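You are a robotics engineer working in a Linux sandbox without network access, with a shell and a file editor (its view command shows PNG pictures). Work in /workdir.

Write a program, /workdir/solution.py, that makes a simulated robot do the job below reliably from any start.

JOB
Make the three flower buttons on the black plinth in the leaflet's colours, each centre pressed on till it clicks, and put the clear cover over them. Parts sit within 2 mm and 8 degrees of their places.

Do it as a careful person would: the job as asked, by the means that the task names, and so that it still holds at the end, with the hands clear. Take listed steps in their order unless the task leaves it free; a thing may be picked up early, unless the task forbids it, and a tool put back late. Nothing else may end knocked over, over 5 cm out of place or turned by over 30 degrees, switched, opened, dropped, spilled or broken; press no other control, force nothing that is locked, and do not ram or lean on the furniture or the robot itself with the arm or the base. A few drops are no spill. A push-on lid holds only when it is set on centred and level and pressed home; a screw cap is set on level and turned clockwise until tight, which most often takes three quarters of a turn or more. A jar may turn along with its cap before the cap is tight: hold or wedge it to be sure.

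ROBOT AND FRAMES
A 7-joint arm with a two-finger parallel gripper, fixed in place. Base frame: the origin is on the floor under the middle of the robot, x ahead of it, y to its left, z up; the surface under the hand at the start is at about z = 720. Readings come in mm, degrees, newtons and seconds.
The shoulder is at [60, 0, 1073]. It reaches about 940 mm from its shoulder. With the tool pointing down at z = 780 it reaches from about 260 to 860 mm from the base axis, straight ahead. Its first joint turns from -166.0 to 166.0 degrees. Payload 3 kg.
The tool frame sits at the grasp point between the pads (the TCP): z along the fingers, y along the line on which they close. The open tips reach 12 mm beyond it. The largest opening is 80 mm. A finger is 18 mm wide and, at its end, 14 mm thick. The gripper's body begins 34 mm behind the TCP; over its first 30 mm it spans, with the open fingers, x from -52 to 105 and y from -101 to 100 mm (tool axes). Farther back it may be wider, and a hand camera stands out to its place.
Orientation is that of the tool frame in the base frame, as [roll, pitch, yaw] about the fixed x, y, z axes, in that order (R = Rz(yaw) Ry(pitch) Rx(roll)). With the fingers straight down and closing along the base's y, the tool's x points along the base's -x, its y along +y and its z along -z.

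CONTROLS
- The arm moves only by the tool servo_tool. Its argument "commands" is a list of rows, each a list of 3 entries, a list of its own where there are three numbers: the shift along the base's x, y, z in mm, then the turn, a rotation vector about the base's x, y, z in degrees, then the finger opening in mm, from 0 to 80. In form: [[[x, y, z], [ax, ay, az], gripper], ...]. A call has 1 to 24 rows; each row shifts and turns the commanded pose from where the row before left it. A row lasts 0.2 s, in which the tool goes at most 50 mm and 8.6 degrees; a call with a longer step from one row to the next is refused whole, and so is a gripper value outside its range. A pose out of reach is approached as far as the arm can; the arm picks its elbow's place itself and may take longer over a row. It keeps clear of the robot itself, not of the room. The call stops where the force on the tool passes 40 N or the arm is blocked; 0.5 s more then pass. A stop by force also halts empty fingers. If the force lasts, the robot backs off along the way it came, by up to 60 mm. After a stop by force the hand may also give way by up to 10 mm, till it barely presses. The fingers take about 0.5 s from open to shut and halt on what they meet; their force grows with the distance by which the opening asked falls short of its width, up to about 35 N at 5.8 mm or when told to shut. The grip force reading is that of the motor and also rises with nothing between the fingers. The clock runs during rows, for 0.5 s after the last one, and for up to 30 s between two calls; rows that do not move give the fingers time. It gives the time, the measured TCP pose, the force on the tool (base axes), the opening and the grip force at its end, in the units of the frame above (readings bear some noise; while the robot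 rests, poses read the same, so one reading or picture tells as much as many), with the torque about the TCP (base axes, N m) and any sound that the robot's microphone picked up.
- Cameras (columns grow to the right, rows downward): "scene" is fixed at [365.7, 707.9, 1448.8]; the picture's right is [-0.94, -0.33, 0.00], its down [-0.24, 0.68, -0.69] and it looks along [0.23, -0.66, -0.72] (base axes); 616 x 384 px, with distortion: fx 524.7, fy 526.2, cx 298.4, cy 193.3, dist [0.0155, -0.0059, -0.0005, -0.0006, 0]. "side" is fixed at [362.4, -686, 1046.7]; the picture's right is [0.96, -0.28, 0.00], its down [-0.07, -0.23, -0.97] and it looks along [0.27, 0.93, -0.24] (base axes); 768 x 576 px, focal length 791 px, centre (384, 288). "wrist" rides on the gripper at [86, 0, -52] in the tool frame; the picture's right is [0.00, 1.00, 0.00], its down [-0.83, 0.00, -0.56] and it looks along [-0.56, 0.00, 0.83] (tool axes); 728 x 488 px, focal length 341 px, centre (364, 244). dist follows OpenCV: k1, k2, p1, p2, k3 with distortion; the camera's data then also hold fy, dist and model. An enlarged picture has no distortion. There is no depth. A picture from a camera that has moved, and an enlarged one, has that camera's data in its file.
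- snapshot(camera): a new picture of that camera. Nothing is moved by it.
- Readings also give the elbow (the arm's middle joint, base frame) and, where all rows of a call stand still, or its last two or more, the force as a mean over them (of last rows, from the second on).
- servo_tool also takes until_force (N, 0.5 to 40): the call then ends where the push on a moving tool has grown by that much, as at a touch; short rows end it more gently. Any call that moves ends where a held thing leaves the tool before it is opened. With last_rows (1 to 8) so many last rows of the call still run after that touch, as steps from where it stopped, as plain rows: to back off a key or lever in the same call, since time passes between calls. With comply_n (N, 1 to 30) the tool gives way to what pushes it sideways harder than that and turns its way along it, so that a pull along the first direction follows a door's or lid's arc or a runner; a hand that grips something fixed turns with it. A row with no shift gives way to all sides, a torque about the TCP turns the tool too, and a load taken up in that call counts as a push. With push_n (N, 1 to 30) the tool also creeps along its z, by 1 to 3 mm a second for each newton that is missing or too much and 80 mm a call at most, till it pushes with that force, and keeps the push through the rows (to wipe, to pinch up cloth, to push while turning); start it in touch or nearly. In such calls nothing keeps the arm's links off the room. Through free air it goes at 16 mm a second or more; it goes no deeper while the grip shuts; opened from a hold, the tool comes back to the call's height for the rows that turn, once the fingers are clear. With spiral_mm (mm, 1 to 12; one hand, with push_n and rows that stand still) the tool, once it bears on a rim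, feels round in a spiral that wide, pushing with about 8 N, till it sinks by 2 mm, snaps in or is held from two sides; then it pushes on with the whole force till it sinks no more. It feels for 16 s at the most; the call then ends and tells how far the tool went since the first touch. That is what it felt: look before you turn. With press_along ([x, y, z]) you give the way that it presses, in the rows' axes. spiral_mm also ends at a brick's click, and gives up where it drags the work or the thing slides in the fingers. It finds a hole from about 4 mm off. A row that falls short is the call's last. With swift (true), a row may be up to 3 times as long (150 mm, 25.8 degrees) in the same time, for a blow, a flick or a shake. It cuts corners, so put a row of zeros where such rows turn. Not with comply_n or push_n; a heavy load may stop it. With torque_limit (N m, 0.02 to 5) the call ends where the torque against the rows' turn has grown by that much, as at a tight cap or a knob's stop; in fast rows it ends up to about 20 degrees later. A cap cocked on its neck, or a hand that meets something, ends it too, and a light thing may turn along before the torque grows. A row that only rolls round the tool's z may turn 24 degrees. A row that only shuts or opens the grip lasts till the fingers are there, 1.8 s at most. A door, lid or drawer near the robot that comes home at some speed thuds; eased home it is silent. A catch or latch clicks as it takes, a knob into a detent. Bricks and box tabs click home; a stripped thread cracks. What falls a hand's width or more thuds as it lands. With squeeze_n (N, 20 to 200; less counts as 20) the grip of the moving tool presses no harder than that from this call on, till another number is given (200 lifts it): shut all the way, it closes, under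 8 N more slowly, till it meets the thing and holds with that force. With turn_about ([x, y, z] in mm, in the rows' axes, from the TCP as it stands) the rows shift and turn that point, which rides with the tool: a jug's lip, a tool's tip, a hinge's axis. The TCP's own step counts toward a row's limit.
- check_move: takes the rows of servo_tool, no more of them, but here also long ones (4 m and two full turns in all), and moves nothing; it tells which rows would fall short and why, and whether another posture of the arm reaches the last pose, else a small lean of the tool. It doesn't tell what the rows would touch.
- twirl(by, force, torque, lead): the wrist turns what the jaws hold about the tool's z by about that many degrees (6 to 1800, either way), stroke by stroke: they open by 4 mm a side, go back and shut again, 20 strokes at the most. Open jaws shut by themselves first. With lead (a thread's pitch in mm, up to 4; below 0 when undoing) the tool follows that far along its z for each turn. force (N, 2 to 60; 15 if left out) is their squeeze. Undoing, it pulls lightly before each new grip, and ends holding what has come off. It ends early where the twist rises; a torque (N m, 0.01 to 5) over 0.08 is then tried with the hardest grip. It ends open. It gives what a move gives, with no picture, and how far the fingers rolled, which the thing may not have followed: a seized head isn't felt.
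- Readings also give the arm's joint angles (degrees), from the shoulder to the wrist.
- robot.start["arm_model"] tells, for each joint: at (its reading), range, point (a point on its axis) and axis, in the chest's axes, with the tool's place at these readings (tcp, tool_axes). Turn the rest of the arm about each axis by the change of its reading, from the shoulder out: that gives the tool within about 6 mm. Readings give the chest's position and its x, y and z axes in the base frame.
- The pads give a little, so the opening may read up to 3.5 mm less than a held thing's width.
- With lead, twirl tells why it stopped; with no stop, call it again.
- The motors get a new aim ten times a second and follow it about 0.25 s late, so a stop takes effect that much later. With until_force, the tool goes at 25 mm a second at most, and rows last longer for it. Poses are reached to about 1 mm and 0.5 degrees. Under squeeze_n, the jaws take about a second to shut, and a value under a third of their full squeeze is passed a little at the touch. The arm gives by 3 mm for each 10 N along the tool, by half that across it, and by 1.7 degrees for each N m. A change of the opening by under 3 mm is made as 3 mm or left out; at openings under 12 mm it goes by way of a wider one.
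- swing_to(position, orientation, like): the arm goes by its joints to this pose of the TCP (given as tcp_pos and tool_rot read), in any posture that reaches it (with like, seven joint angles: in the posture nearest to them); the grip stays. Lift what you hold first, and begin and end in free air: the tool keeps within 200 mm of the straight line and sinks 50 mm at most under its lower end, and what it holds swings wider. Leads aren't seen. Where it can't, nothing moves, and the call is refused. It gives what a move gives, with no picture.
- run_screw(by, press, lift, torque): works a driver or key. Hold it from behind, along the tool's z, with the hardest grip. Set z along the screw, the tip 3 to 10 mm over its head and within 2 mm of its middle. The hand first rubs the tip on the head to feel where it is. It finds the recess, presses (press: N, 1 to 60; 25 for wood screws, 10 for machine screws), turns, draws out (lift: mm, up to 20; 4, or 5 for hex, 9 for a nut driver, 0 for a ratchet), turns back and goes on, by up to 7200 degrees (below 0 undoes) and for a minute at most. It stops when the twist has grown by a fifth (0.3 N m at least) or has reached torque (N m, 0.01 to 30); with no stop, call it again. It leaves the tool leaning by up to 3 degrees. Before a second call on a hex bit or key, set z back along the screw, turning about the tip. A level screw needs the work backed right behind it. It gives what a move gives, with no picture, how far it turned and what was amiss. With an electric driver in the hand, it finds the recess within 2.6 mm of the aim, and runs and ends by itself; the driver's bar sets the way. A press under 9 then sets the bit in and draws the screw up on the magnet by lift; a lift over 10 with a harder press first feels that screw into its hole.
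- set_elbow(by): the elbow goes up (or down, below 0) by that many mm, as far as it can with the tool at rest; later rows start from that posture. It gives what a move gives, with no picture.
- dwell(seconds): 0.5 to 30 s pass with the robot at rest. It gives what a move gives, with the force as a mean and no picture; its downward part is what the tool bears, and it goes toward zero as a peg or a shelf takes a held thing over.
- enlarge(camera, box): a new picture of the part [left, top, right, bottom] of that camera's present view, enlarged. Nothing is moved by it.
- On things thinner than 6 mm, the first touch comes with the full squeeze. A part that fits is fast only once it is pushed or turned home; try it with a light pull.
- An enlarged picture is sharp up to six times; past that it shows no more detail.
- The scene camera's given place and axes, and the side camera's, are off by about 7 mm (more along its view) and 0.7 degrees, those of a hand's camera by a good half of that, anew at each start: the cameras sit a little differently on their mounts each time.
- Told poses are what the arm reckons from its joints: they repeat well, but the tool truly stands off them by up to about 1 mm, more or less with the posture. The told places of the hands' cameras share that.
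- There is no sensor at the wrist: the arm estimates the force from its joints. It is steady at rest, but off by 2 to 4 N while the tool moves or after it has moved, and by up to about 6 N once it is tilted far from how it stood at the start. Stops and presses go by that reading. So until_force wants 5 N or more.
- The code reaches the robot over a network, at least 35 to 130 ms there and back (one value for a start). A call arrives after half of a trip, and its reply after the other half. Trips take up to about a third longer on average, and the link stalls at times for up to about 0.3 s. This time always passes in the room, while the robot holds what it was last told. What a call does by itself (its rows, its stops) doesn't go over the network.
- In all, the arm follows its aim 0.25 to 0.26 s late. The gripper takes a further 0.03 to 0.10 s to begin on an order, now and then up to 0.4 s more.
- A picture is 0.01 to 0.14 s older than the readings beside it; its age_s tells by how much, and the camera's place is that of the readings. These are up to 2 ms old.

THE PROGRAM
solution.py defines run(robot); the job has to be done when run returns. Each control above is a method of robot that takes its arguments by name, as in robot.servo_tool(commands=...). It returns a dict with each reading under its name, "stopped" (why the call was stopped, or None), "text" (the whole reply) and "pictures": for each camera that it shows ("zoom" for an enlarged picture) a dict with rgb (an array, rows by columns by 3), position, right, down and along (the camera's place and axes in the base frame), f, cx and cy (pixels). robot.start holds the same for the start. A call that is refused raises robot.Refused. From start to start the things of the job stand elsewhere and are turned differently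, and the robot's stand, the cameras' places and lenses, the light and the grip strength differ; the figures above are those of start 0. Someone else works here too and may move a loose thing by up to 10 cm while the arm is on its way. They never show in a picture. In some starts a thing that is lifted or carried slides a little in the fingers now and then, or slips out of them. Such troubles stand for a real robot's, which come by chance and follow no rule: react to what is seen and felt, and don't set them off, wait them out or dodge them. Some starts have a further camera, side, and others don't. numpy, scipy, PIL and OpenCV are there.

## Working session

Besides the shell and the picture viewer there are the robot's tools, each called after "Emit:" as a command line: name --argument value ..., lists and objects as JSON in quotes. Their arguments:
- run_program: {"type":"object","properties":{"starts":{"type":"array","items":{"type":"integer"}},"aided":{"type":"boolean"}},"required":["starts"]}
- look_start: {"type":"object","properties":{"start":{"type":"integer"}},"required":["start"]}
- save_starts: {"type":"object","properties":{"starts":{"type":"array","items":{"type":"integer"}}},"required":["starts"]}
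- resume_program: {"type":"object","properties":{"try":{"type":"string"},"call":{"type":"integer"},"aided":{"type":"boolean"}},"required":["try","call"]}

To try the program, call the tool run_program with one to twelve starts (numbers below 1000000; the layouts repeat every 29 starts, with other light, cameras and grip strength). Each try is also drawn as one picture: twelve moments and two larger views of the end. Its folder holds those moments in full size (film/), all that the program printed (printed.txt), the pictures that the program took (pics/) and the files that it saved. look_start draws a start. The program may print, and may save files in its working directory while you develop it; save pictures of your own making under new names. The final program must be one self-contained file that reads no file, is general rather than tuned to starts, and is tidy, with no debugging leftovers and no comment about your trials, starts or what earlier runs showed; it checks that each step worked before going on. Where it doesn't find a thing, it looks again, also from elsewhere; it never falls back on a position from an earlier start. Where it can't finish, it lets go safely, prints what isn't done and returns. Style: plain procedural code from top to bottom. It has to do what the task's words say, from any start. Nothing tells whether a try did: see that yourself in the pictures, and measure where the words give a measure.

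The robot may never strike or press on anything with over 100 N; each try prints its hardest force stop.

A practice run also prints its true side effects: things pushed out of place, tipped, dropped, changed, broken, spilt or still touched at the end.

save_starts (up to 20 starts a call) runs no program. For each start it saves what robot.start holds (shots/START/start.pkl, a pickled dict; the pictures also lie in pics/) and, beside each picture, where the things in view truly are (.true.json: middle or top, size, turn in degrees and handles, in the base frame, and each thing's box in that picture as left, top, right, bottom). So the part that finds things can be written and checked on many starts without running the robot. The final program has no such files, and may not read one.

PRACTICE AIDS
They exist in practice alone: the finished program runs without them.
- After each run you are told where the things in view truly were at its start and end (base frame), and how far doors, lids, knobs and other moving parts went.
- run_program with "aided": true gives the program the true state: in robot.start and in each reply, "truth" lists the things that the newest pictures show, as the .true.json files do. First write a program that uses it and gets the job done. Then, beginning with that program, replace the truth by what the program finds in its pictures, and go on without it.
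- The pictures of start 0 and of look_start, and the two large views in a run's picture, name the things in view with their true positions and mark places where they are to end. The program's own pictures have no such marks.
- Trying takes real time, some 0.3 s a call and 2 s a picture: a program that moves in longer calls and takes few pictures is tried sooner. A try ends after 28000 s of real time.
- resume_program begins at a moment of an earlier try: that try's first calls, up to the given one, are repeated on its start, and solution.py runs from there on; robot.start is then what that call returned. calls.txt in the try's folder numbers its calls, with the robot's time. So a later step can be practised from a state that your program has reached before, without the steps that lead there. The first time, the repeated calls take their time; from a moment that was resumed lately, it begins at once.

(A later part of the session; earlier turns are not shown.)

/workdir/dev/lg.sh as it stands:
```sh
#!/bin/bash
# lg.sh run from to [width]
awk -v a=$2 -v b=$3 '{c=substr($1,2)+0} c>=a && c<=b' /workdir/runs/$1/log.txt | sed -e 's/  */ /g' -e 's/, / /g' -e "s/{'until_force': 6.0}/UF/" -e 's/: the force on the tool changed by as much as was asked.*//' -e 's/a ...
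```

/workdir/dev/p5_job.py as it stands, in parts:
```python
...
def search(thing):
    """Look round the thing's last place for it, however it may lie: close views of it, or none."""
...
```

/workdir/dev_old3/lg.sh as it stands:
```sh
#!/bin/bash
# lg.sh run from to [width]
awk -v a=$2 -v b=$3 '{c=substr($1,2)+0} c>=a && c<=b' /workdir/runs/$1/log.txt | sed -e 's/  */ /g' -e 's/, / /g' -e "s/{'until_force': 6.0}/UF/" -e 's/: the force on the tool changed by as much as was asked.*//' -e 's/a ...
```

```bash
cd /workdir/dev && ./lg.sh 044_start74 345 630 170 | grep -v -E "^\[[0-9]+ [0-9]+s\] (s[0-9]+ g80|z |looks_right)" | grep -E "NOTE|PLACE|PICK|INSERT|sits_right|!!|turns|heard|snap|pop" | cut -c1-150
```

```text
[346 794s] s10 UF g38 [748.9 -24.0 733.1] [-179.9 -10.0 100.4] F [-0.3 -0.7 1.2] o 38.6 J [6 56 -11 86 28 45 58] !! stopped in row 10
[347 794s] PICK small white None
[361 832s] NOTE SEARCH+ small [749.94 -22.89 719.67] yaw 46.4 tilt 0.1 TRUE [([748.0 -22.0 721.0] -169.0 0)]
[364 850s] s16 UF g0 [751.1 -23.3 734.6] [180.0 0.3 150.1] F [0.7 -1.5 -1.0] o 0.0 J [9 54 -13 89 16 38 19] !! stopped in row 14
[365 851s] s16 {'push_n': 6.0 'press_along': [0.0 0.0 -1.0]} g0 [759.4 -26.4 734.6] [180.0 0.1 150.1] F [0.0 -2.0 0.0] o 0.0 J [9 56 -13 86 16 40 19] 
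[366 852s] s3 g0 [758.8 -25.8 766.6] [179.9 0.2 150.1] F [0.5 -0.9 -3.4] o 0.0 J [9 52 -13 88 16 42 19] !! stops so far: 1 the hardest at 40 N
[366 852s] NOTE DRAG small [749.94 -22.89 719.67] yaw 46.4 tilt 0.1 TRUE [([756.0 -25.0 721.0] -169.0 0)]
[367 854s] s2 g0 [759.8 -25.8 794.0] [180.0 0.2 150.1] F [-0.9 -1.0 -1.4] o 0.0 J [10 49 -14 89 15 44 19] !! stops so far: 1 the hardest at 40 N
[380 890s] NOTE SEARCH+ small [758.32 -25.36 720.12] yaw 46.8 tilt 0.0 TRUE [([756.0 -25.0 721.0] -169.0 0)]
[381 902s] s24 g38 [754.9 -23.4 793.7] [-179.7 0.0 138.2] F [-1.8 -1.9 -1.0] o 38.4 J [16 50 -21 90 22 45 28] !! stops so far: 1 the hardest at 40 N
[382 904s] s8 g38 [757.2 -26.4 761.0] [-179.9 -0.1 100.8] F [0.2 -2.3 -1.1] o 38.4 J [19 55 -25 87 30 45 61] !! stops so far: 1 the hardest at 40 N
[384 905s] s2 g38 [757.6 -25.9 761.1] [-179.9 -0.1 100.8] F [0.1 -0.9 -0.8] o 38.4 J [19 55 -25 87 30 45 61] !! stops so far: 1 the hardest at 40 N
[385 908s] s10 UF g38 [757.6 -25.1 731.7] [179.9 0.4 100.8] F [-1.8 0.1 3.5] o 38.2 J [19 59 -25 85 32 43 60] !! stops so far: 1 the hardest at 40 N
[386 908s] s3 g0 [757.9 -24.9 731.8] [-179.9 0.3 100.9] F [-0.7 -2.4 0.4] o 27.1 J [19 59 -25 85 32 43 60] !! stops so far: 2 the hardest at 40 N !! s
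[387 910s] s3 g0 [757.8 -25.0 731.8] [-179.9 0.3 100.8] F [-1.0 -2.0 0.2] o 27.1 J [19 59 -25 85 32 43 60] !! stops so far: 2 the hardest at 40 N
[387 910s] PICK small white [-0.44 0.85 11.69] yaw 54.0 tilt 180.0
[388 911s] s3 g0 [758.2 -24.3 743.6] [-179.9 0.3 100.9] F [-1.1 -1.8 -1.6] o 27.1 J [19 58 -26 86 31 44 60] !! stops so far: 2 the hardest at 40 N
[389 912s] s3 g0 [757.7 -24.9 795.4] [-179.9 0.3 100.9] F [-1.0 -1.2 -1.4] o 27.1 J [21 52 -28 89 29 47 61] !! stops so far: 2 the hardest at 40 N
[390 918s] s24 g0 [685.8 122.3 795.4] [-179.9 0.0 -84.3] F [0.9 -2.1 0.7] o 27.1 J [5 39 6 106 -7 35 -80] !! stops so far: 2 the hardest at 40 N
[391 920s] s4 g0 [683.4 127.5 794.4] [-179.9 0.0 -77.0] F [-1.2 -0.7 -1.3] o 27.1 J [4 39 8 107 -8 35 -86] !! stops so far: 2 the hardest at 40 N
[392 920s] turns {0: 5 1: 0 2: -18}
[395 922s] s2 g0 [681.7 127.2 775.8] [179.6 0.0 -76.5] F [0.8 -0.7 -0.8] o 27.1 J [4 41 7 106 -9 34 -86] !! stops so far: 2 the hardest at 40 N
[396 923s] s9 UF g0 [681.8 127.1 772.7] [179.6 0.0 -76.5] F [-1.5 -1.1 -0.2] o 27.1 J [4 41 7 106 -9 34 -86] !! stops so far: 2 the hardest at 40 N !!
[397 926s] s11 {'until_force': 12.0} g0 [682.2 127.3 772.7] [179.6 0.0 -76.5] F [0.2 -0.5 0.3] o 27.1 J [4 41 7 106 -9 34 -86] !! stops so far: 2 the 
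[397 926s] INSERT small False off [0.27 0.17 7.49] F [ 0.2 -0.5 0.3]
[398 928s] s5 g0 [681.3 127.1 790.0] [179.6 0.0 -76.5] F [0.2 -0.5 -1.0] o 27.1 J [4 39 8 107 -9 35 -86] !! stops so far: 2 the hardest at 40 N
[399 928s] s1 g0 [681.5 126.9 794.5] [179.6 0.0 -76.5] F [-0.3 -1.6 -1.0] o 27.1 J [4 39 8 107 -8 36 -86] !! stops so far: 2 the hardest at 40 N
[400 930s] s4 g0 [681.6 126.6 794.0] [179.7 -0.5 -76.5] F [-0.9 -1.9 -2.0] o 27.1 J [4 39 8 107 -9 36 -86] !! stops so far: 2 the hardest at 40 N
[401 930s] turns {0: 5 1: 0 2: -18}
[404 932s] s2 g0 [682.0 127.4 776.0] [-179.9 -0.5 -76.6] F [-1.1 -1.2 -0.6] o 27.1 J [4 41 7 106 -9 33 -86] !! stops so far: 2 the hardest at 40 N
[405 933s] s2 g0 [681.9 127.0 776.7] [179.5 0.0 -76.6] F [-1.4 -0.4 -0.5] o 27.1 J [4 41 8 106 -9 34 -86] !! stops so far: 2 the hardest at 40 N
[406 935s] s9 UF g0 [682.4 126.8 772.6] [179.6 -0.1 -76.7] F [-0.5 0.6 -1.3] o 27.1 J [4 41 7 106 -9 34 -86] !! stops so far: 2 the hardest at 40 N !!
[407 938s] s11 {'until_force': 12.0} g0 [682.7 127.0 772.6] [179.6 -0.2 -76.7] F [-1.5 0.2 0.8] o 27.1 J [4 42 8 106 -9 34 -86] !! stops so far: 2 the
[407 938s] INSERT small False off [0.65 0.13 7.42] F [-1.5 0.2 0.8]
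[408 939s] s5 g0 [681.7 126.8 790.4] [179.6 -0.1 -76.7] F [-1.4 -1.5 -1.2] o 27.1 J [4 39 8 106 -9 35 -86] !! stops so far: 2 the hardest at 40 N
[409 940s] s1 g0 [681.7 126.8 794.7] [179.6 -0.1 -76.7] F [-1.1 -0.5 -1.6] o 27.1 J [4 39 8 107 -9 36 -86] !! stops so far: 2 the hardest at 40 N
[410 942s] s4 g0 [681.8 126.8 793.5] [179.7 -0.6 -77.2] F [-0.3 -1.8 -1.5] o 27.1 J [4 39 8 107 -9 36 -85] !! stops so far: 2 the hardest at 40 N
[411 942s] turns {0: 4 1: 0 2: -12}
[414 944s] s2 g0 [682.4 126.6 775.4] [-179.9 -0.1 -76.7] F [-1.0 -1.1 1.0] o 27.1 J [4 41 8 106 -9 33 -86] !! stops so far: 2 the hardest at 40 N
[415 945s] s2 g0 [683.0 127.4 776.7] [179.6 -0.1 -77.2] F [-1.7 -1.1 -0.1] o 27.1 J [4 41 8 106 -9 34 -85] !! stops so far: 2 the hardest at 40 N
[416 946s] s2 g0 [682.0 127.7 776.3] [179.6 -0.6 -77.2] F [-1.6 -3.1 -0.4] o 27.1 J [4 41 7 106 -10 34 -85] !! stops so far: 2 the hardest at 40 N
[417 947s] s2 g0 [682.9 127.7 776.5] [179.6 -0.6 -77.2] F [0.9 -2.4 0.0] o 27.1 J [4 41 7 106 -10 34 -85] !! stops so far: 2 the hardest at 40 N
[418 948s] s2 g0 [682.9 126.4 775.8] [-179.9 -0.1 -77.2] F [-1.3 -0.8 -1.0] o 27.1 J [4 41 8 106 -9 33 -85] !! stops so far: 2 the hardest at 40 N
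[419 949s] s2 g0 [682.3 127.9 776.4] [179.6 -0.1 -77.2] F [-1.0 -1.3 -1.0] o 27.1 J [4 41 8 106 -9 34 -85] !! stops so far: 2 the hardest at 40 N
[420 950s] s2 g0 [682.6 127.2 776.2] [179.6 -0.6 -76.7] F [-1.3 -2.3 0.0] o 27.1 J [4 41 7 106 -10 34 -85] !! stops so far: 2 the hardest at 40 N
[421 952s] s9 UF g0 [682.6 127.1 772.8] [-179.9 -0.6 -77.2] F [-1.4 -1.5 0.8] o 27.1 J [4 41 7 106 -10 33 -85] !! stops so far: 2 the hardest at 40 N 
[422 954s] s11 {'until_force': 12.0} g0 [682.8 127.2 772.8] [-179.9 -0.6 -77.2] F [-2.6 -0.5 1.9] o 27.1 J [4 41 7 106 -10 33 -85] !! stops so far: 2 
[423 958s] INSERT small True off [-0.52 1.4 -0.71] F [-5.4 -2.2 10.4]
[424 960s] s3 g35 [682.2 128.5 764.5] [179.9 -0.1 -77.1] F [0.0 -1.7 -1.1] o 35.3 J [4 42 8 106 -10 33 -85] !! stops so far: 2 the hardest at 40 N
[425 962s] s6 g35 [682.1 129.0 796.5] [180.0 -0.1 -77.1] F [-0.6 -1.7 -0.1] o 35.3 J [3 38 9 107 -9 35 -85] !! stops so far: 2 the hardest at 40 N
[426 962s] sits_right small 0.95 [681.72 126.45 753.98] yaw -59.3 tilt 0.4 | tool [ 1.07 0.97 42.11] yaw -17.7 tilt 179.6 pic 426
[426 962s] PLACE small white 0 True
[429 967s] s5 g38 [619.6 260.6 782.5] [-179.7 -0.1 -144.4] F [-0.4 -1.4 0.0] o 37.9 J [27 38 -2 111 2 32 -12] !! stops so far: 2 the hardest at 40 N
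[431 970s] s10 UF g38 [619.5 260.0 751.7] [179.8 0.0 -144.4] F [-1.5 -1.2 0.5] o 37.9 J [26 42 -1 110 2 29 -12] !! stops so far: 2 the hardest at 40 N
[432 972s] s3 g0 [619.5 260.0 751.7] [179.8 0.0 -144.4] F [-1.5 -1.0 0.5] o 27.1 J [26 42 -1 110 2 29 -12] !! stops so far: 2 the hardest at 40 N
[432 972s] PICK small yellow [-0.33 0.85 9.72] yaw -162.0 tilt 180.0
[433 973s] s3 g0 [619.7 260.5 763.3] [179.8 0.0 -144.4] F [-0.9 -1.6 -2.3] o 27.1 J [26 40 -1 110 2 30 -12] !! stops so far: 2 the hardest at 40 N
[434 974s] s2 g0 [619.1 260.7 794.4] [179.8 0.0 -144.4] F [-1.3 -2.2 -1.8] o 27.1 J [28 36 -3 111 3 33 -13] !! stops so far: 2 the hardest at 40 N
[435 977s] s12 g0 [678.1 71.4 792.3] [-179.8 0.2 -76.9] F [-1.6 -2.2 -0.4] o 27.1 J [-3 37 9 110 -10 33 -90] !! stops so far: 2 the hardest at 40 N
[436 977s] turns {0: 18 1: 1 2: 0}
[439 979s] s2 g0 [677.7 71.8 774.7] [178.5 -0.4 -77.4] F [-0.4 -1.1 -0.5] o 27.1 J [-2 40 8 108 -11 34 -89] !! stops so far: 2 the hardest at 40 N
[440 981s] s8 UF g0 [678.1 71.9 771.1] [178.2 -0.4 -77.1] F [-1.0 -2.1 0.7] o 27.1 J [-2 40 8 108 -11 34 -89] !! stops so far: 2 the hardest at 40 N !
[441 983s] s9 {'until_force': 12.0} g0 [678.4 71.9 771.0] [178.3 -0.3 -77.1] F [-2.6 -2.5 11.0] o 27.1 J [-2 41 8 108 -11 34 -89] !! stops so far: 2 t
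[441 983s] INSERT small False off [0.9 0.09 7.54] F [-2.6 -2.5 11. ]
[442 985s] s5 g0 [678.1 71.7 784.0] [178.2 -0.4 -77.1] F [-1.3 -1.5 -2.5] o 27.1 J [-2 39 9 108 -11 35 -89] !! stops so far: 2 the hardest at 40 N
[443 986s] s1 g0 [677.7 71.6 793.1] [178.2 -0.4 -77.1] F [0.4 -1.0 -2.8] o 27.1 J [-2 38 9 109 -10 36 -89] !! stops so far: 2 the hardest at 40 N
[444 987s] s4 g0 [677.7 71.8 792.3] [178.2 -0.4 -77.1] F [-1.1 -1.1 -1.8] o 27.1 J [-2 38 9 108 -10 36 -89] !! stops so far: 2 the hardest at 40 N
[445 987s] turns {0: 24 1: 0 2: 0}
[448 989s] s2 g0 [677.0 72.5 774.3] [178.7 -0.4 -77.1] F [-0.8 -1.3 -0.9] o 27.1 J [-2 40 9 108 -11 34 -89] !! stops so far: 2 the hardest at 40 N
[449 990s] s2 g0 [677.4 72.1 774.5] [178.2 -0.4 -77.6] F [-0.2 -1.1 -0.5] o 27.1 J [-2 40 9 108 -11 35 -88] !! stops so far: 2 the hardest at 40 N
[450 992s] s8 UF g0 [677.8 72.8 770.1] [178.2 -0.4 -77.6] F [-0.8 -1.6 -1.3] o 27.1 J [-2 41 9 108 -11 34 -88] !! stops so far: 2 the hardest at 40 N 
[451 994s] s8 {'until_force': 12.0} g0 [677.7 72.3 765.4] [178.2 -0.4 -77.6] F [-1.2 -1.1 1.1] o 27.1 J [-2 41 8 107 -11 34 -88] !! stops so far: 2 th
[451 994s] INSERT small True off [0.04 0.19 1.91] F [-1.2 -1.1 1.1]
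[452 996s] s3 g35 [677.7 72.0 765.4] [178.2 -0.4 -77.6] F [-0.8 -2.2 0.4] o 35.3 J [-2 41 8 107 -11 34 -88] !! stops so far: 2 the hardest at 40 N
[453 998s] s6 g35 [677.7 71.5 797.0] [178.2 -0.3 -77.6] F [-0.5 -1.4 -0.4] o 35.3 J [-2 37 9 109 -10 37 -89] !! stops so far: 2 the hardest at 40 N
[454 998s] sits_right small 0.98 [676.66 72.61 754. ] yaw -59.2 tilt 0.4 | tool [-2.53 -0.24 42.89] yaw -18.4 tilt 177.8 pic 454
[454 998s] PLACE small yellow 1 True
[457 1003s] s5 g38 [691.8 247.1 782.2] [179.9 0.0 -163.3] F [0.1 -1.6 -0.4] o 38.4 J [25 46 -4 95 5 39 2] !! stops so far: 2 the hardest at 40 N
[459 1005s] s2 g38 [693.0 246.3 783.0] [179.9 0.0 -163.3] F [-0.5 0.0 0.1] o 38.4 J [25 46 -4 95 5 40 2] !! stops so far: 2 the hardest at 40 N
[460 1007s] s10 UF g38 [692.8 246.1 749.7] [-179.7 -0.1 -163.0] F [-1.0 -1.2 1.0] o 38.4 J [25 50 -4 93 4 37 2] !! stops so far: 2 the hardest at 40 N
[461 1009s] s3 g0 [692.8 246.1 749.7] [-179.7 -0.1 -163.0] F [-0.9 -1.1 1.1] o 27.1 J [25 50 -4 93 4 37 2] !! stops so far: 2 the hardest at 40 N
[461 1009s] PICK small red [ 0.07 -0.85 8.63] yaw 162.0 tilt 180.0
[462 1010s] s3 g0 [692.3 246.1 762.4] [-179.7 -0.1 -162.9] F [-0.1 -2.0 -2.2] o 27.1 J [25 48 -4 94 4 38 2] !! stops so far: 2 the hardest at 40 N
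[463 1011s] s2 g0 [692.2 245.9 793.0] [-179.7 -0.1 -162.9] F [0.2 -0.6 -3.3] o 27.1 J [25 45 -4 95 4 40 2] !! stops so far: 2 the hardest at 40 N
[464 1014s] s10 g0 [670.9 17.5 790.2] [-179.9 0.1 -113.3] F [-1.0 -1.4 -0.6] o 27.1 J [-2 36 3 113 -4 31 -62] !! stops so far: 2 the hardest at 40 N
[465 1014s] turns {0: 5 2: 0}
[468 1016s] s2 g0 [670.4 17.2 773.3] [179.0 -0.2 -113.3] F [-1.0 -1.9 -0.8] o 27.1 J [-2 38 4 111 -4 32 -63] !! stops so far: 2 the hardest at 40 N
[469 1017s] s2 g0 [670.3 18.5 773.4] [179.3 -0.6 -113.3] F [-0.6 -1.3 0.1] o 27.1 J [-2 38 3 111 -4 32 -62] !! stops so far: 2 the hardest at 40 N
[470 1018s] s2 g0 [670.3 18.7 773.3] [179.0 -0.2 -112.8] F [-1.0 -1.5 -1.6] o 27.1 J [-2 38 4 111 -4 32 -63] !! stops so far: 2 the hardest at 40 N
[471 1019s] s2 g0 [670.2 17.8 772.3] [179.0 -0.2 -113.3] F [-1.7 -1.8 -0.1] o 27.1 J [-2 38 4 111 -4 32 -63] !! stops so far: 2 the hardest at 40 N
[472 1020s] s2 g0 [670.2 18.7 773.4] [179.3 -0.6 -113.3] F [-1.0 -2.1 -0.7] o 27.1 J [-2 38 3 111 -4 32 -62] !! stops so far: 2 the hardest at 40 N
[473 1021s] s2 g0 [670.6 17.2 772.8] [179.0 -0.2 -112.8] F [-1.6 -1.7 -0.4] o 27.1 J [-2 38 4 111 -4 32 -63] !! stops so far: 2 the hardest at 40 N
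[474 1022s] s2 g0 [670.1 18.8 773.8] [179.0 -0.2 -113.3] F [-0.7 -1.3 -0.5] o 27.1 J [-2 38 4 111 -4 32 -63] !! stops so far: 2 the hardest at 40 N
[475 1023s] s2 g0 [670.3 18.5 773.3] [179.3 -0.6 -113.3] F [-1.1 -0.8 -1.8] o 27.1 J [-2 38 3 111 -4 32 -62] !! stops so far: 2 the hardest at 40 N
[476 1025s] s7 UF g0 [670.5 18.2 764.8] [178.9 -0.2 -112.8] F [-1.8 -0.3 0.3] o 27.1 J [-2 39 4 111 -4 31 -63] !! stops so far: 2 the hardest at 40 N
[476 1025s] INSERT small True off [0.11 0.04 2.7 ] F [-1.8 -0.3 0.3]
[477 1026s] s3 g35 [670.5 18.2 764.8] [178.9 -0.2 -112.8] F [-1.3 -1.3 -0.5] o 35.3 J [-2 39 4 111 -4 31 -63] !! stops so far: 2 the hardest at 40 N
[478 1028s] s6 g35 [670.9 18.0 796.9] [178.9 -0.2 -112.8] F [-1.6 -1.1 -1.6] o 35.3 J [-2 35 4 112 -4 34 -63] !! stops so far: 2 the hardest at 40 N
[479 1028s] sits_right small 0.99 [670.91 17.81 753.91] yaw -59.9 tilt 0.6 | tool [-0.59 -0.67 43.08] yaw -52.9 tilt 178.5 pic 479
[479 1028s] PLACE small red 2 True
[481 1031s] turns {0: 5 1: 0 2: -1}
[482 1031s] sits_right large 1.00 [680.53 128.01 751.08] yaw -90.0 tilt 0.3 | tool [49.56 1.05 83.67] yaw -79.5 tilt 179.5 pic 482
[482 1031s] NOTE FLOWER- 0
[495 1068s] NOTE SEARCH+ large [681.25 127.62 749.48] yaw 54.3 tilt 0.1 TRUE [([680.0 127.0 751.0] -90.0 0)]
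[496 1077s] s14 g50 [682.3 127.5 791.4] [-179.8 0.2 -107.9] F [-1.1 -1.6 -0.3] o 49.9 J [12 39 -1 107 1 34 -61] !! stops so far: 2 the hardest at 40 N
[498 1080s] s10 UF g50 [682.4 127.5 758.8] [-179.8 0.2 -107.9] F [0.0 -0.7 -0.1] o 49.9 J [13 43 -2 106 2 31 -62] !! stops so far: 2 the hardest at 40
[499 1081s] s3 g0 [682.4 127.5 758.8] [-179.8 0.2 -107.9] F [-0.2 -0.6 -0.2] o 38.4 J [13 43 -2 106 2 31 -62] !! stops so far: 2 the hardest at 40 N
[499 1081s] PICK large orange [-0.04 1.15 8.76] yaw -162.0 tilt 180.0
[500 1082s] s1 g0 [682.4 127.4 758.9] [-179.8 0.2 -113.0] F [-0.5 -1.4 -0.2] o 38.4 J [14 43 -3 106 4 31 -58] !! stops so far: 2 the hardest at 40 N
[501 1083s] s3 g47 [682.4 127.4 758.8] [-179.8 0.2 -113.4] F [0.2 -0.8 0.0] o 46.6 J [14 43 -3 106 4 31 -58] !! stops so far: 2 the hardest at 40 N
[502 1085s] s4 g47 [682.2 127.4 791.0] [-179.8 0.2 -113.4] F [-1.7 -0.5 -1.0] o 46.6 J [14 39 -3 107 3 34 -57] !! stops so far: 2 the hardest at 40 N
[502 1085s] NOTE LEAVE large [681.36 127.91 750.04] yaw 54.1 tilt 0.3 TRUE [([681.0 127.0 751.0] -95.0 0)]
[502 1085s] NOTE FINISH- large
[515 1124s] NOTE SEARCH+ large [682.05 127.49 749.76] yaw 48.9 tilt 0.0 TRUE [([681.0 127.0 751.0] -95.0 0)]
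[515 1124s] NOTE FINISH+ large
[517 1134s] turns {0: 0 1: 0 2: -1}
[518 1134s] sits_right large 1.00 [681.16 127.73 751.15] yaw -95.2 tilt 0.7 | tool [49.04 -0.61 82.26] yaw -74.3 tilt 179.1 pic 518
[519 1134s] sits_right small 0.96 [681.29 127.8 754.17] yaw -64.2 tilt 0.7 | tool [48.89 -0.54 79.23] yaw -105.2 tilt 179.3 pic 519
[522 1140s] s4 g22 [843.8 -72.5 765.3] [179.8 0.3 173.6] F [-0.3 -0.4 0.0] o 22.6 J [4 73 -19 49 21 61 -6] !! stops so far: 2 the hardest at 40 N
[524 1142s] s2 g22 [844.2 -73.7 764.5] [180.0 -0.2 173.6] F [-0.5 -1.4 -1.5] o 22.6 J [4 74 -19 47 21 62 -6] !! stops so far: 2 the hardest at 40 N
[525 1142s] s2 g22 [844.3 -72.7 765.3] [180.0 -0.2 174.1] F [-0.1 -1.2 -0.4] o 22.6 J [4 74 -19 47 21 62 -6] !! stops so far: 2 the hardest at 40 N
[526 1145s] s10 UF g22 [844.4 -73.3 732.3] [-179.8 0.2 174.1] F [0.2 -1.3 0.5] o 22.6 J [3 79 -18 43 20 61 -5] !! stops so far: 2 the hardest at 40 N
[527 1146s] s3 g0 [844.4 -73.3 732.4] [-179.8 0.2 174.1] F [0.0 -1.4 0.7] o 14.4 J [3 79 -18 43 20 61 -5] !! stops so far: 2 the hardest at 40 N
[527 1146s] PICK centre None [ 0.45 -0. 12.56] yaw 172.5 tilt 180.0
[528 1148s] s3 g0 [844.2 -73.5 744.6] [-179.8 0.2 174.1] F [-0.9 -2.1 -0.6] o 14.4 J [3 76 -18 45 20 61 -6] !! stops so far: 2 the hardest at 40 N
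[529 1149s] s3 g0 [844.1 -73.9 794.6] [-179.8 0.1 174.1] F [-0.5 -2.4 -1.2] o 14.4 J [4 69 -19 51 20 62 -6] !! stops so far: 2 the hardest at 40 N
[530 1152s] s11 g0 [681.6 128.5 793.8] [-179.9 0.4 -173.1] F [-0.2 -1.6 0.0] o 14.4 J [29 40 -18 107 20 36 -8] !! stops so far: 2 the hardest at 40 N
[531 1152s] turns {0: 0 1: 0 2: 0}
[534 1154s] s2 g0 [681.5 127.3 776.2] [-179.8 -0.1 -172.7] F [0.2 -0.9 1.1] o 14.4 J [29 42 -17 106 20 35 -8] !! stops so far: 2 the hardest at 40 N
[535 1155s] s2 g0 [680.9 128.4 776.1] [179.7 -0.2 -172.7] F [-0.5 -2.4 -0.1] o 14.4 J [28 42 -17 106 20 35 -9] !! stops so far: 2 the hardest at 40 N
[536 1156s] s2 g0 [682.1 127.4 776.4] [-179.9 0.4 -172.7] F [-1.6 -1.8 -0.8] o 14.4 J [28 42 -17 106 20 34 -9] !! stops so far: 2 the hardest at 40 N
[537 1157s] s2 g0 [680.7 128.3 776.1] [-179.8 0.0 -172.7] F [-0.9 -1.6 -0.8] o 14.4 J [28 42 -17 106 20 35 -8] !! stops so far: 2 the hardest at 40 N
[538 1158s] s2 g0 [681.6 128.1 776.2] [179.7 -0.1 -173.2] F [-0.3 -2.0 -0.3] o 14.4 J [28 42 -17 106 20 35 -8] !! stops so far: 2 the hardest at 40 N
[539 1160s] s7 UF g0 [681.8 128.0 769.9] [-179.9 0.4 -172.6] F [-2.6 -1.1 3.5] o 14.4 J [28 43 -17 106 20 34 -9] !! stops so far: 2 the hardest at 40 
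[539 1160s] INSERT centre True off [0.43 0.07 1.61] F [-2.6 -1.1 3.5]
[540 1161s] s1 g0 [681.9 128.2 769.7] [-179.9 0.5 -172.6] F [-3.5 -1.1 6.5] o 14.4 J [29 43 -18 106 22 34 -10] !! stops so far: 2 the hardest at 40 N
[541 1162s] s1 g0 [681.6 128.4 768.7] [-179.9 0.4 -172.6] F [-4.9 -1.9 7.2] o 14.4 J [29 43 -18 106 22 34 -10] !! heard: snap !! stops so far: 2 the h
[542 1162s] s1 g0 [681.7 128.4 768.6] [180.0 0.4 -172.5] F [-6.4 -0.9 10.8] o 14.4 J [29 43 -18 106 22 34 -10] !! stops so far: 2 the hardest at 40 N
[543 1163s] s1 g0 [681.9 128.4 768.6] [180.0 0.5 -172.5] F [-7.3 -1.0 12.9] o 14.4 J [29 44 -18 106 22 34 -10] !! stops so far: 2 the hardest at 40 N
[544 1164s] s1 g0 [682.0 128.6 768.5] [-179.9 0.7 -172.6] F [-6.2 -2.3 16.3] o 14.4 J [29 43 -18 106 22 34 -10] !! stops so far: 2 the hardest at 40 N
[545 1166s] s3 g22 [682.5 128.5 767.7] [-179.9 0.6 -172.5] F [-0.6 -1.1 1.1] o 22.3 J [29 44 -18 106 22 34 -10] !! stops so far: 2 the hardest at 40 N
[546 1168s] s6 g22 [682.0 127.7 792.5] [-179.9 0.2 -172.6] F [0.3 -0.9 -1.1] o 22.3 J [30 40 -19 106 20 36 -9] !! stops so far: 2 the hardest at 40 N
[546 1168s] PLACE centre None 0 True
[548 1169s] turns {0: -1 1: 0 2: 0}
[549 1169s] sits_right large 1.00 [676. 72.66 751.22] yaw -95.4 tilt 1.4 | tool [50.23 0.67 83.88] yaw -78.3 tilt 178.9 pic 549
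[550 1169s] sits_right small 0.99 [675.93 73.5 754.07] yaw -59.0 tilt 0.4 | tool [50.21 1.5 81.03] yaw -114.7 tilt 179.6 pic 550
[553 1175s] s5 g22 [809.9 -152.6 765.1] [179.8 0.1 156.9] F [-1.2 -1.4 -1.6] o 22.3 J [3 67 -23 62 26 56 1] !! stops so far: 2 the hardest at 40 N
[555 1177s] s2 g22 [808.5 -152.1 765.5] [-179.5 0.1 157.5] F [-1.6 -1.7 -0.8] o 22.3 J [3 67 -24 62 26 56 0] !! stops so far: 2 the hardest at 40 N
[556 1178s] s2 g22 [810.2 -152.6 764.4] [179.7 0.1 157.5] F [-0.6 -0.6 0.2] o 22.3 J [3 67 -23 62 26 56 0] !! stops so far: 2 the hardest at 40 N
[557 1179s] s2 g22 [808.8 -151.7 765.4] [-179.9 0.4 158.0] F [0.3 -2.3 -0.8] o 22.3 J [3 66 -23 63 26 55 0] !! stops so far: 2 the hardest at 40 N
[558 1180s] s2 g22 [809.3 -152.6 765.2] [179.8 0.1 157.5] F [-0.3 -0.5 -1.3] o 22.3 J [3 67 -23 62 26 56 0] !! stops so far: 2 the hardest at 40 N
[559 1182s] s10 UF g22 [809.2 -152.9 732.6] [-179.8 0.3 157.5] F [-1.6 -1.9 -0.4] o 22.3 J [2 71 -22 60 26 54 1] !! stops so far: 2 the hardest at 40 
[560 1184s] s3 g0 [809.2 -152.9 732.7] [-179.8 0.3 157.5] F [-1.6 -1.7 -0.2] o 13.9 J [2 71 -22 60 26 54 1] !! stops so far: 2 the hardest at 40 N
[560 1184s] PICK centre None [ 0.15 0. 12.64] yaw 157.5 tilt 180.0
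[561 1185s] s3 g0 [808.9 -153.0 745.0] [-179.8 0.3 157.5] F [-0.1 -0.1 -1.7] o 13.9 J [2 69 -23 61 26 54 1] !! stops so far: 2 the hardest at 40 N
[562 1186s] s3 g0 [808.7 -153.0 793.8] [-179.8 0.2 157.4] F [-0.4 -0.1 -1.6] o 13.9 J [3 63 -23 64 25 57 1] !! stops so far: 2 the hardest at 40 N
[563 1189s] s11 g0 [676.6 73.2 794.7] [-180.0 -0.1 -178.1] F [-1.1 -1.2 0.2] o 13.9 J [27 39 -21 110 22 36 -10] !! stops so far: 2 the hardest at 40 N
[564 1189s] turns {0: -1 1: 0 2: 0}
[567 1191s] s2 g0 [676.5 72.6 775.7] [-180.0 -0.1 -178.1] F [-2.0 -0.3 -0.5] o 13.9 J [26 41 -20 109 23 34 -10] !! stops so far: 2 the hardest at 40 N
[568 1192s] s2 g0 [676.6 73.9 776.5] [-180.0 -0.1 -177.6] F [-0.9 -1.6 -0.4] o 13.9 J [26 41 -19 109 23 34 -10] !! stops so far: 2 the hardest at 40 N
[569 1193s] s2 g0 [676.2 72.5 775.7] [179.9 0.3 -178.1] F [-0.7 -1.8 0.0] o 13.9 J [26 41 -19 109 23 33 -10] !! stops so far: 2 the hardest at 40 N
[570 1194s] s2 g0 [677.2 73.7 776.9] [-180.0 -0.1 -178.1] F [-1.5 -1.5 -0.3] o 13.9 J [26 41 -20 109 23 34 -10] !! stops so far: 2 the hardest at 40 N
[571 1195s] s2 g0 [676.5 73.8 776.0] [-180.0 -0.1 -177.6] F [-2.2 -1.8 -1.1] o 13.9 J [26 41 -19 109 23 34 -10] !! stops so far: 2 the hardest at 40 N
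[572 1196s] s2 g0 [676.4 72.3 775.5] [179.9 0.3 -178.1] F [-0.8 -1.3 -1.4] o 13.9 J [26 41 -19 109 23 33 -10] !! stops so far: 2 the hardest at 40 N
[573 1197s] s2 g0 [676.6 73.7 776.7] [180.0 -0.1 -178.1] F [0.2 -0.8 -0.2] o 13.9 J [26 41 -19 109 23 34 -10] !! stops so far: 2 the hardest at 40 N
[574 1199s] s8 UF g0 [676.7 73.2 770.0] [180.0 -0.1 -178.1] F [-0.9 -1.1 2.5] o 13.9 J [26 42 -19 108 23 34 -10] !! stops so far: 2 the hardest at 40 
[574 1199s] INSERT centre True off [ 0.09 -0.07 1.79] F [-0.9 -1.1 2.5]
[575 1200s] s1 g0 [676.8 73.3 769.9] [180.0 -0.1 -178.1] F [-1.5 -1.3 5.2] o 13.9 J [26 42 -19 108 23 33 -10] !! stops so far: 2 the hardest at 40 N
[576 1201s] s1 g0 [676.7 73.7 769.0] [180.0 -0.1 -178.1] F [-4.2 -1.1 7.8] o 13.9 J [26 42 -19 108 23 33 -10] !! heard: snap !! stops so far: 2 the ha
[577 1202s] s1 g0 [676.9 73.6 768.9] [179.9 -0.1 -178.1] F [-4.9 0.1 10.2] o 13.9 J [26 42 -19 108 23 33 -10] !! stops so far: 2 the hardest at 40 N
[578 1202s] s1 g0 [677.0 73.8 768.9] [-179.7 0.1 -177.8] F [-6.7 -0.7 15.4] o 13.9 J [26 42 -19 108 23 33 -10] !! stops so far: 2 the hardest at 40 N
[579 1205s] s3 g22 [676.6 73.7 769.2] [-179.8 0.1 -177.8] F [-1.5 -0.7 -0.4] o 21.8 J [26 42 -19 109 23 33 -10] !! stops so far: 2 the hardest at 40 N
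[580 1207s] s6 g22 [676.6 72.9 794.0] [-179.8 0.1 -177.8] F [-0.8 -0.9 -0.9] o 21.8 J [27 39 -20 110 22 35 -9] !! stops so far: 2 the hardest at 40 N
[580 1207s] PLACE centre None 1 True
[582 1208s] turns {0: -1 1: 0 2: -1}
[583 1208s] sits_right large 0.99 [670.8 18.2 751.22] yaw -96.1 tilt 1.0 | tool [50.02 0.02 83.81] yaw -82.5 tilt 179.0 pic 583
[584 1208s] sits_right small 0.99 [670.75 18.64 754.01] yaw -59.5 tilt 0.5 | tool [50.07 0.47 81.03] yaw -119.1 tilt 179.7 pic 584
[587 1216s] s11 g22 [650.7 -179.0 764.3] [179.6 -0.1 106.5] F [-1.3 -0.9 -0.2] o 21.8 J [15 47 -32 108 41 37 31] !! stops so far: 2 the hardest at 40 
[589 1217s] s2 g22 [651.4 -178.7 765.2] [-179.9 -0.1 105.1] F [0.7 -2.4 -2.1] o 21.8 J [16 47 -33 108 40 38 33] !! stops so far: 2 the hardest at 40 N
[590 1220s] s10 UF g22 [651.1 -178.8 732.6] [-179.9 -0.1 105.1] F [-0.8 -2.0 -1.7] o 21.8 J [14 51 -30 106 42 36 32] !! stops so far: 2 the hardest at
[591 1221s] s3 g0 [651.1 -178.9 732.7] [-179.9 -0.1 105.1] F [-0.9 -2.1 -1.4] o 14.2 J [14 51 -30 106 42 36 32] !! stops so far: 2 the hardest at 40 N
[591 1221s] PICK centre None [ 0.33 -0. 12.58] yaw 105.0 tilt 180.0
[592 1222s] s3 g0 [651.3 -178.6 745.0] [-179.9 -0.1 105.1] F [-0.6 -1.2 -3.3] o 14.2 J [14 49 -31 106 41 36 32] !! stops so far: 2 the hardest at 40 N
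[593 1224s] s3 g0 [651.2 -178.8 794.8] [-179.9 -0.1 105.1] F [-0.5 -1.1 -2.1] o 14.2 J [17 43 -35 109 38 40 34] !! stops so far: 2 the hardest at 40 N
[594 1227s] s13 g0 [670.9 18.3 793.0] [179.5 0.1 179.1] F [1.0 -0.8 -1.0] o 14.2 J [22 38 -20 112 23 34 -12] !! stops so far: 2 the hardest at 40 N
[595 1227s] turns {0: -1 1: 1 2: 0}
[598 1229s] s2 g0 [670.7 18.5 776.5] [-179.6 0.3 179.6] F [-1.4 -2.3 0.7] o 14.2 J [22 40 -19 112 23 32 -13] !! stops so far: 2 the hardest at 40 N
[599 1231s] s8 UF g0 [671.1 18.6 769.3] [180.0 0.1 179.7] F [-1.6 -2.6 1.9] o 14.2 J [21 41 -19 111 23 32 -13] !! stops so far: 2 the hardest at 40 N
[599 1231s] INSERT centre True off [0.46 0.25 1.09] F [-1.6 -2.6 1.9]
[600 1232s] s1 g0 [671.4 18.5 769.1] [180.0 0.1 179.7] F [-2.8 -2.7 5.7] o 14.2 J [21 41 -19 111 23 32 -13] !! stops so far: 2 the hardest at 40 N
[601 1233s] s1 g0 [671.1 18.4 768.4] [-180.0 0.1 179.6] F [-4.6 -1.1 7.5] o 14.2 J [22 41 -20 111 24 32 -14] !! heard: snap !! stops so far: 2 the har
[602 1234s] s1 g0 [671.3 18.5 768.3] [-180.0 0.1 179.6] F [-5.6 -1.3 11.5] o 14.2 J [22 41 -20 111 24 32 -14] !! stops so far: 2 the hardest at 40 N
[603 1234s] s1 g0 [671.3 18.6 768.3] [180.0 0.3 179.6] F [-4.1 -0.8 13.0] o 14.2 J [22 41 -20 111 25 32 -14] !! stops so far: 2 the hardest at 40 N
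[604 1235s] s1 g0 [671.4 18.6 768.2] [180.0 0.3 179.6] F [-5.6 -1.0 16.9] o 14.2 J [22 41 -20 111 25 32 -14] !! stops so far: 2 the hardest at 40 N
[605 1237s] s3 g22 [671.1 18.7 768.4] [180.0 0.3 179.6] F [-0.1 -1.0 -0.2] o 22.1 J [22 41 -20 111 25 32 -14] !! stops so far: 2 the hardest at 40 N
[606 1239s] s6 g22 [670.9 18.3 792.2] [-179.9 -0.2 179.6] F [-0.9 -1.6 -1.3] o 22.1 J [23 38 -21 112 23 34 -13] !! stops so far: 2 the hardest at 40 N
[606 1239s] PLACE centre None 2 True
[608 1241s] turns {0: 0 1: 1 2: -1}
[609 1241s] sits_right large 1.00 [681.72 127.96 751.2 ] yaw -96.2 tilt 0.6 | tool [50.4 -0.03 83.4 ] yaw -73.5 tilt 179.4 pic 609
[610 1241s] sits_right small 0.96 [681.6 128.08 754.21] yaw -65.2 tilt 0.4 | tool [50.5 0.12 80.39] yaw -104.5 tilt 179.6 pic 610
[610 1241s] NOTE FLOWER- 0
[623 1280s] NOTE SEARCH+ small [682.25 127.83 752.76] yaw 6.9 tilt 179.9 TRUE [([682.0 129.0 754.0] 7.0 0)]
[626 1290s] s12 g39 [681.4 129.2 797.1] [180.0 -53.1 -65.0] F [-1.3 -1.1 -1.2] o 39.4 J [58 52 -40 106 -36 40 -55] !! stops so far: 2 the hardest at 4
[628 1291s] s2 g39 [681.7 128.1 797.8] [180.0 -53.1 -65.0] F [-1.1 0.2 -0.8] o 39.4 J [58 52 -40 106 -36 40 -55] !! stops so far: 2 the hardest at 40 
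[629 1292s] s2 g39 [682.5 129.0 797.6] [-179.9 -52.7 -65.3] F [-2.5 -0.9 -1.2] o 39.4 J [57 52 -39 106 -36 40 -56] !! stops so far: 2 the hardest at 4
[630 1293s] s2 g39 [681.6 128.5 796.5] [180.0 -53.2 -65.2] F [-1.1 -1.7 -1.1] o 39.4 J [58 52 -40 106 -36 41 -55] !! stops so far: 2 the hardest at 40
```

```bash
cd /workdir/dev && awk '/^def survey/,/^$/' p4_find.py; awk '/^def proper_pose/,/^$/' p*.py;  awk '/^def steps_left/,/^$/' p*.py; awk '/^def note/,/^$/' p3_motion.py; awk '/^def settle/,/^$/' p3_motion.py; awk '/^def lower/,/^$/' p3_motion.py; awk '/^def holding/,/^$/' p3_motion.py; cat ed.py; grep -n "turns" p*.py | cut -c1-200; cat debug.py | head -120 | cut -c1-160 | grep -n "^def \|wrap" 
```

```text
def survey(views=None):
    """Look over the whole table for the plinth and for the parts that are still to be used."""
    views = views or sweep()
    map_table(views)
    plinths = likeliest("plinth", find_plinths(views, top_view(views, TABLE + PLINTH_TOP + SEATED["back"] * bool(state["built"]), "plinth")))
    if plinths and not (state["plinth checked"] and agreement(views, "seats", state["plinth"]) > 0.5):
        state.update({"plinth": plinths[0], "plinth checked": False})
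    wanted = [step[:2] for step in steps_left()[holding():]]
    field = top_view(views, TABLE + RING_ON_PEG, "large")
    found = {("back", None): likeliest("back", find_backs(top_view(views, TABLE + BACK_FOOT, "back")))[:wanted.count(("back", None))],
             ("cover", None): likeliest("cover", find_covers(top_view(views, TABLE + COVER[2], "cover")))}
    found["centre", None] = likeliest("centre", find_centres(top_view(views, TABLE + 5.0, "centre"), found["back", None]))
    for kind in {kind for kind, _ in wanted} & set(PETALS):
        for pose in likeliest(kind, find_rings(views, field, kind)):
            found.setdefault((kind, colour_of(views, kind, pose)), []).append(pose)
    state["things"] = [{"kind": kind, "colour": colour, "pose": found[kind, colour].pop(0), "fallen": False}
                       for kind, colour in wanted if found.get((kind, colour))]

def proper_pose(kind, seat):
    return state["plinth"] @ shift(SEATS[seat], 0.0, SEATED[kind]) @ turn(z=36.0 if kind == "small" else 0.0)

def steps_left():
    return [step for step in STEPS if (step[0], step[2]) not in state["built"]]

def note(reply):
    """Keep the readings of a reply, where a load was lost and which centres were heard to snap on or pop off; True if it was not stopped."""
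    tool = shift(*reply["tcp_pos"])
    tool[:3, :3] = Rotation.from_euler("xyz", reply["tool_rot"], degrees=True).as_matrix()
    state.update(tool=tool, opening=reply["opening"], force=np.array(reply["ft_force"], float), joints=reply["joint angles"])
    if holding() and (reply["opening"] < state["width"] - 5.5 or "left the tool" in (reply.get("stopped") or "")):
        state.update(dropped=apply(tool, state["load"]).mean(0), load=NO_LOAD)
    for sound in re.findall(r"\b(?:snap|click|pop)", " ".join(line for line in reply["text"].splitlines() if line.startswith("heard"))):
        seat = {min(range(len(SEATS)), key=lambda seat: apart(tool, proper_pose("centre", seat)))}
        state["clicked"] = state["clicked"] - seat if sound == "pop" else state["clicked"] | seat
    return not reply.get("stopped")

def settle(target, within=0.3):
    """Land on a target in free air. The arm skips tiny steps, so each correction rides on a small bob."""
    bob = np.array([0, 0, 2.5, 0, 0, 0])
    for attempt in range(8):
        miss = difference(state["tool"], target)
        if np.hypot(*miss[:2]) < within + 0.03 * attempt and abs(miss[2]) < 1.0 and np.linalg.norm(miss[3:]) < 0.6:
            return
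        if np.linalg.norm(miss[:3]) > 10.0 or np.linalg.norm(miss[3:]) > 5.0 or not servo([bob + miss, -bob]):
            return

def lower(target, step=2.0, force=6.0):
    """Go down to the target, the last bit slowly, and stop at a touch: how far above it the tool ends."""
    way = difference(state["tool"], target)
    length = max(np.linalg.norm(way[:3]), 1.0)
    marks = np.r_[np.linspace(0.0, max(length - 4.0, 0.0), int(length / step) + 1), np.linspace(max(length - 4.0, 0.0), length, 5)]
    servo([way * part / length for part in np.diff(marks) if part > 0.0], until_force=force)
    return state["tool"][2, 3] - target[2, 3]

def holding():
    return len(state["load"]) > 0

def sub(f,a,b,n=1):
    f='/workdir/dev/'+f; s=open(f).read(); assert a in s,(f,a); open(f,'w').write(s.replace(a,b,n))
def func(f,name,new):
    import re
    f='/workdir/dev/'+f; s=open(f).read(); m=re.search(r'^def %s\(.*?(?=^\S|\Z)'%name,s,re.S|re.M); assert m,name
    body=m.group(0); tail=body[len(body.rstrip('\n')):]
    open(f,'w').write(s[:m.start()]+new.strip('\n')+tail+s[m.end():] if new else s[:m.start()]+s[m.end():])
p2_vision.py:206:        kind = "large" if seat in state["turns"] else next((kind for kind in ("large", "back") if (kind, seat) in state["built"]), None)
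p2_vision.py:207:        pose = shift(x, 0, SEATED.get(kind, 0.0)) @ turn(z=state["turns"].get(seat, 0.0))
p5_job.py:128:    turns = range(-36, 36, 6) if kind in PETALS else [0]
p5_job.py:129:    return best_fit(views, kind, [goal @ turn(z=yaw) for yaw in turns], 5.0, (1.0, 1.0, 0.3, 3.0, 3.0, 5.0))
p5_job.py:136:    state["turns"] = {seat: turned_from(state["plinth"], pose) for seat, (score, pose) in rings.items() if score > LEAST_AGREEMENT["large"]}
p5_job.py:390:    """Of the turns in which the part is rightly seated, the one that suits the hand best."""
p5_job.py:536:                  "built": [], "things": [], "misses": [], "blocked": [], "turned": [], "turns": {}, "came from": {},
7:def _show(p): return None if p is None else '%s yaw %.1f tilt %.1f' % (p[:3, 3], bearing(p[:3, 0]), np.degrees(np.arccos(np.clip(p[2, 2], -1, 1))))
8:def _say(*a):
22:def _wrap(name, after):
27:def _caller():
31:def _drawn(who, score, views, kind, pose):
39:def _agreed(out, views, kind, pose):
42:def _fitted(out, views, kind, *a):
45:def _viewed(out, picture):
48:def _surveyed(out, *a):
54:def _planned(out, t):
58:def _truth(kind, colour, near):
66:def note(reply):
70:_wrap("agreement", _agreed)
71:_wrap("best_fit", _fitted)
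72:_wrap("hand_view", _viewed)
73:_wrap("survey", _surveyed)
74:_wrap("plan_grasp", _planned)
75:_wrap("rim_shading", lambda out, *a: _say('shading', out))
76:_wrap("label_side", lambda out, *a: _say('label %.2f' % out))
77:_wrap("solve_mount", lambda out, v, m: _say('mount', difference(np.eye(4), out[0]), 'score %.2f' % out[1]))
78:_wrap("pick", lambda out, t, *a: _say('PICK', t["kind"], t.get("colour"), _show(out)))
79:_wrap("see_held", lambda out, k, h: _say('HELD', k, _show(out)))
80:_wrap("see_plinth", lambda out: _say('z %.1f %.1f' % (state["heights"][-1], state["plinth"][2, 3])) or state["turns"] and _say('turns', {k: round(v) for k, v in
81:_wrap("search", lambda out, t: _say('NOTE SEARCH%s' % '-+'[bool(out)], t["kind"], _show(t["pose"]), 'TRUE', _truth(t["kind"], t["colour"], t["pose"][:3, 3])))
82:_wrap("leave", lambda out, t, p: _say('NOTE LEAVE', t["kind"], _show(t["pose"]), 'TRUE', _truth(t["kind"], t["colour"], t["pose"][:3, 3])))
83:_wrap("turn_over", lambda out, t, v: _say('NOTE TURN', t["kind"], _show(t["pose"])))
84:_wrap("drag_clear", lambda out, t: _say('NOTE DRAG', t["kind"], _show(t["pose"]), 'TRUE', _truth(t["kind"], t["colour"], t["pose"][:3, 3])))
85:_wrap("uncover", lambda out: _say('NOTE UNCOVER'))
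86:_wrap("finish_on_seat", lambda out, t, *a: _say('NOTE FINISH%s' % '-+'[bool(out)], t["kind"]))
87:_wrap("flower_right", lambda out, s: out or _say('NOTE FLOWER-', s))
88:_wrap("inspect", lambda out, t: out or _say('NOTE INSP-' + t["kind"]))
89:_wrap("insert", lambda out, k, g, h, f: _say('INSERT', k, out, 'off', (state["tool"] @ h)[:3, 3] - g[:3, 3], 'F', state["force"]))
90:_wrap("place", lambda out, t, h, s: _say('PLACE', t["kind"], t.get("colour"), s, out))
92:def run(robot):
```

```bash
cd /workdir/dev && cat > q8.py <<'E'
import re,glob,sys,numpy as np
out={}
for f in sorted(glob.glob('/workdir/runs/03[78]_*/log.txt')+glob.glob('/workdir/runs/044_*/log.txt')):
    py=None;n=0
    for l in open(f):
        m=re.search(r'see_plinth seats .*?yaw (\S+)',l)
        if m: py=float(m.group(1))
        if 'PLACE centre' in l and 'True' in l: n+=1
        m=re.search(r'sits_right (large|small) (\S+) .*?yaw (\S+)',l)
        if m and py is not None and float(m.group(2))>0.5:
            e=(float(m.group(3))-py-(36 if m.group(1)=='small' else 0)+36)%72-36
            out.setdefault((m.group(1),n>=3),[]).append(e)
for k,v in out.items():
    v=np.array(v); print(k,len(v),np.round(np.percentile(v,[1,5,25,50,75,95,99]),1),[(t,int((abs(v)>t).sum())) for t in (3,4,5,6.5)])
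E
python3 q8.py
```

```text
('large', False) 160 [-3.6 -2.1 -0.5 -0.1  0.2  0.7  1.6] [(3, 6), (4, 2), (5, 1), (6.5, 0)]
('small', False) 159 [-3.5 -1.7 -0.4  0.   0.3  1.2  2.8] [(3, 5), (4, 2), (5, 0), (6.5, 0)]
('large', True) 116 [-3.3 -2.1 -0.6 -0.2  0.6  1.7  2.8] [(3, 3), (4, 1), (5, 0), (6.5, 0)]
('small', True) 115 [-2.6 -1.9 -0.5  0.   0.7  2.1  3.7] [(3, 4), (4, 1), (5, 1), (6.5, 0)]
```

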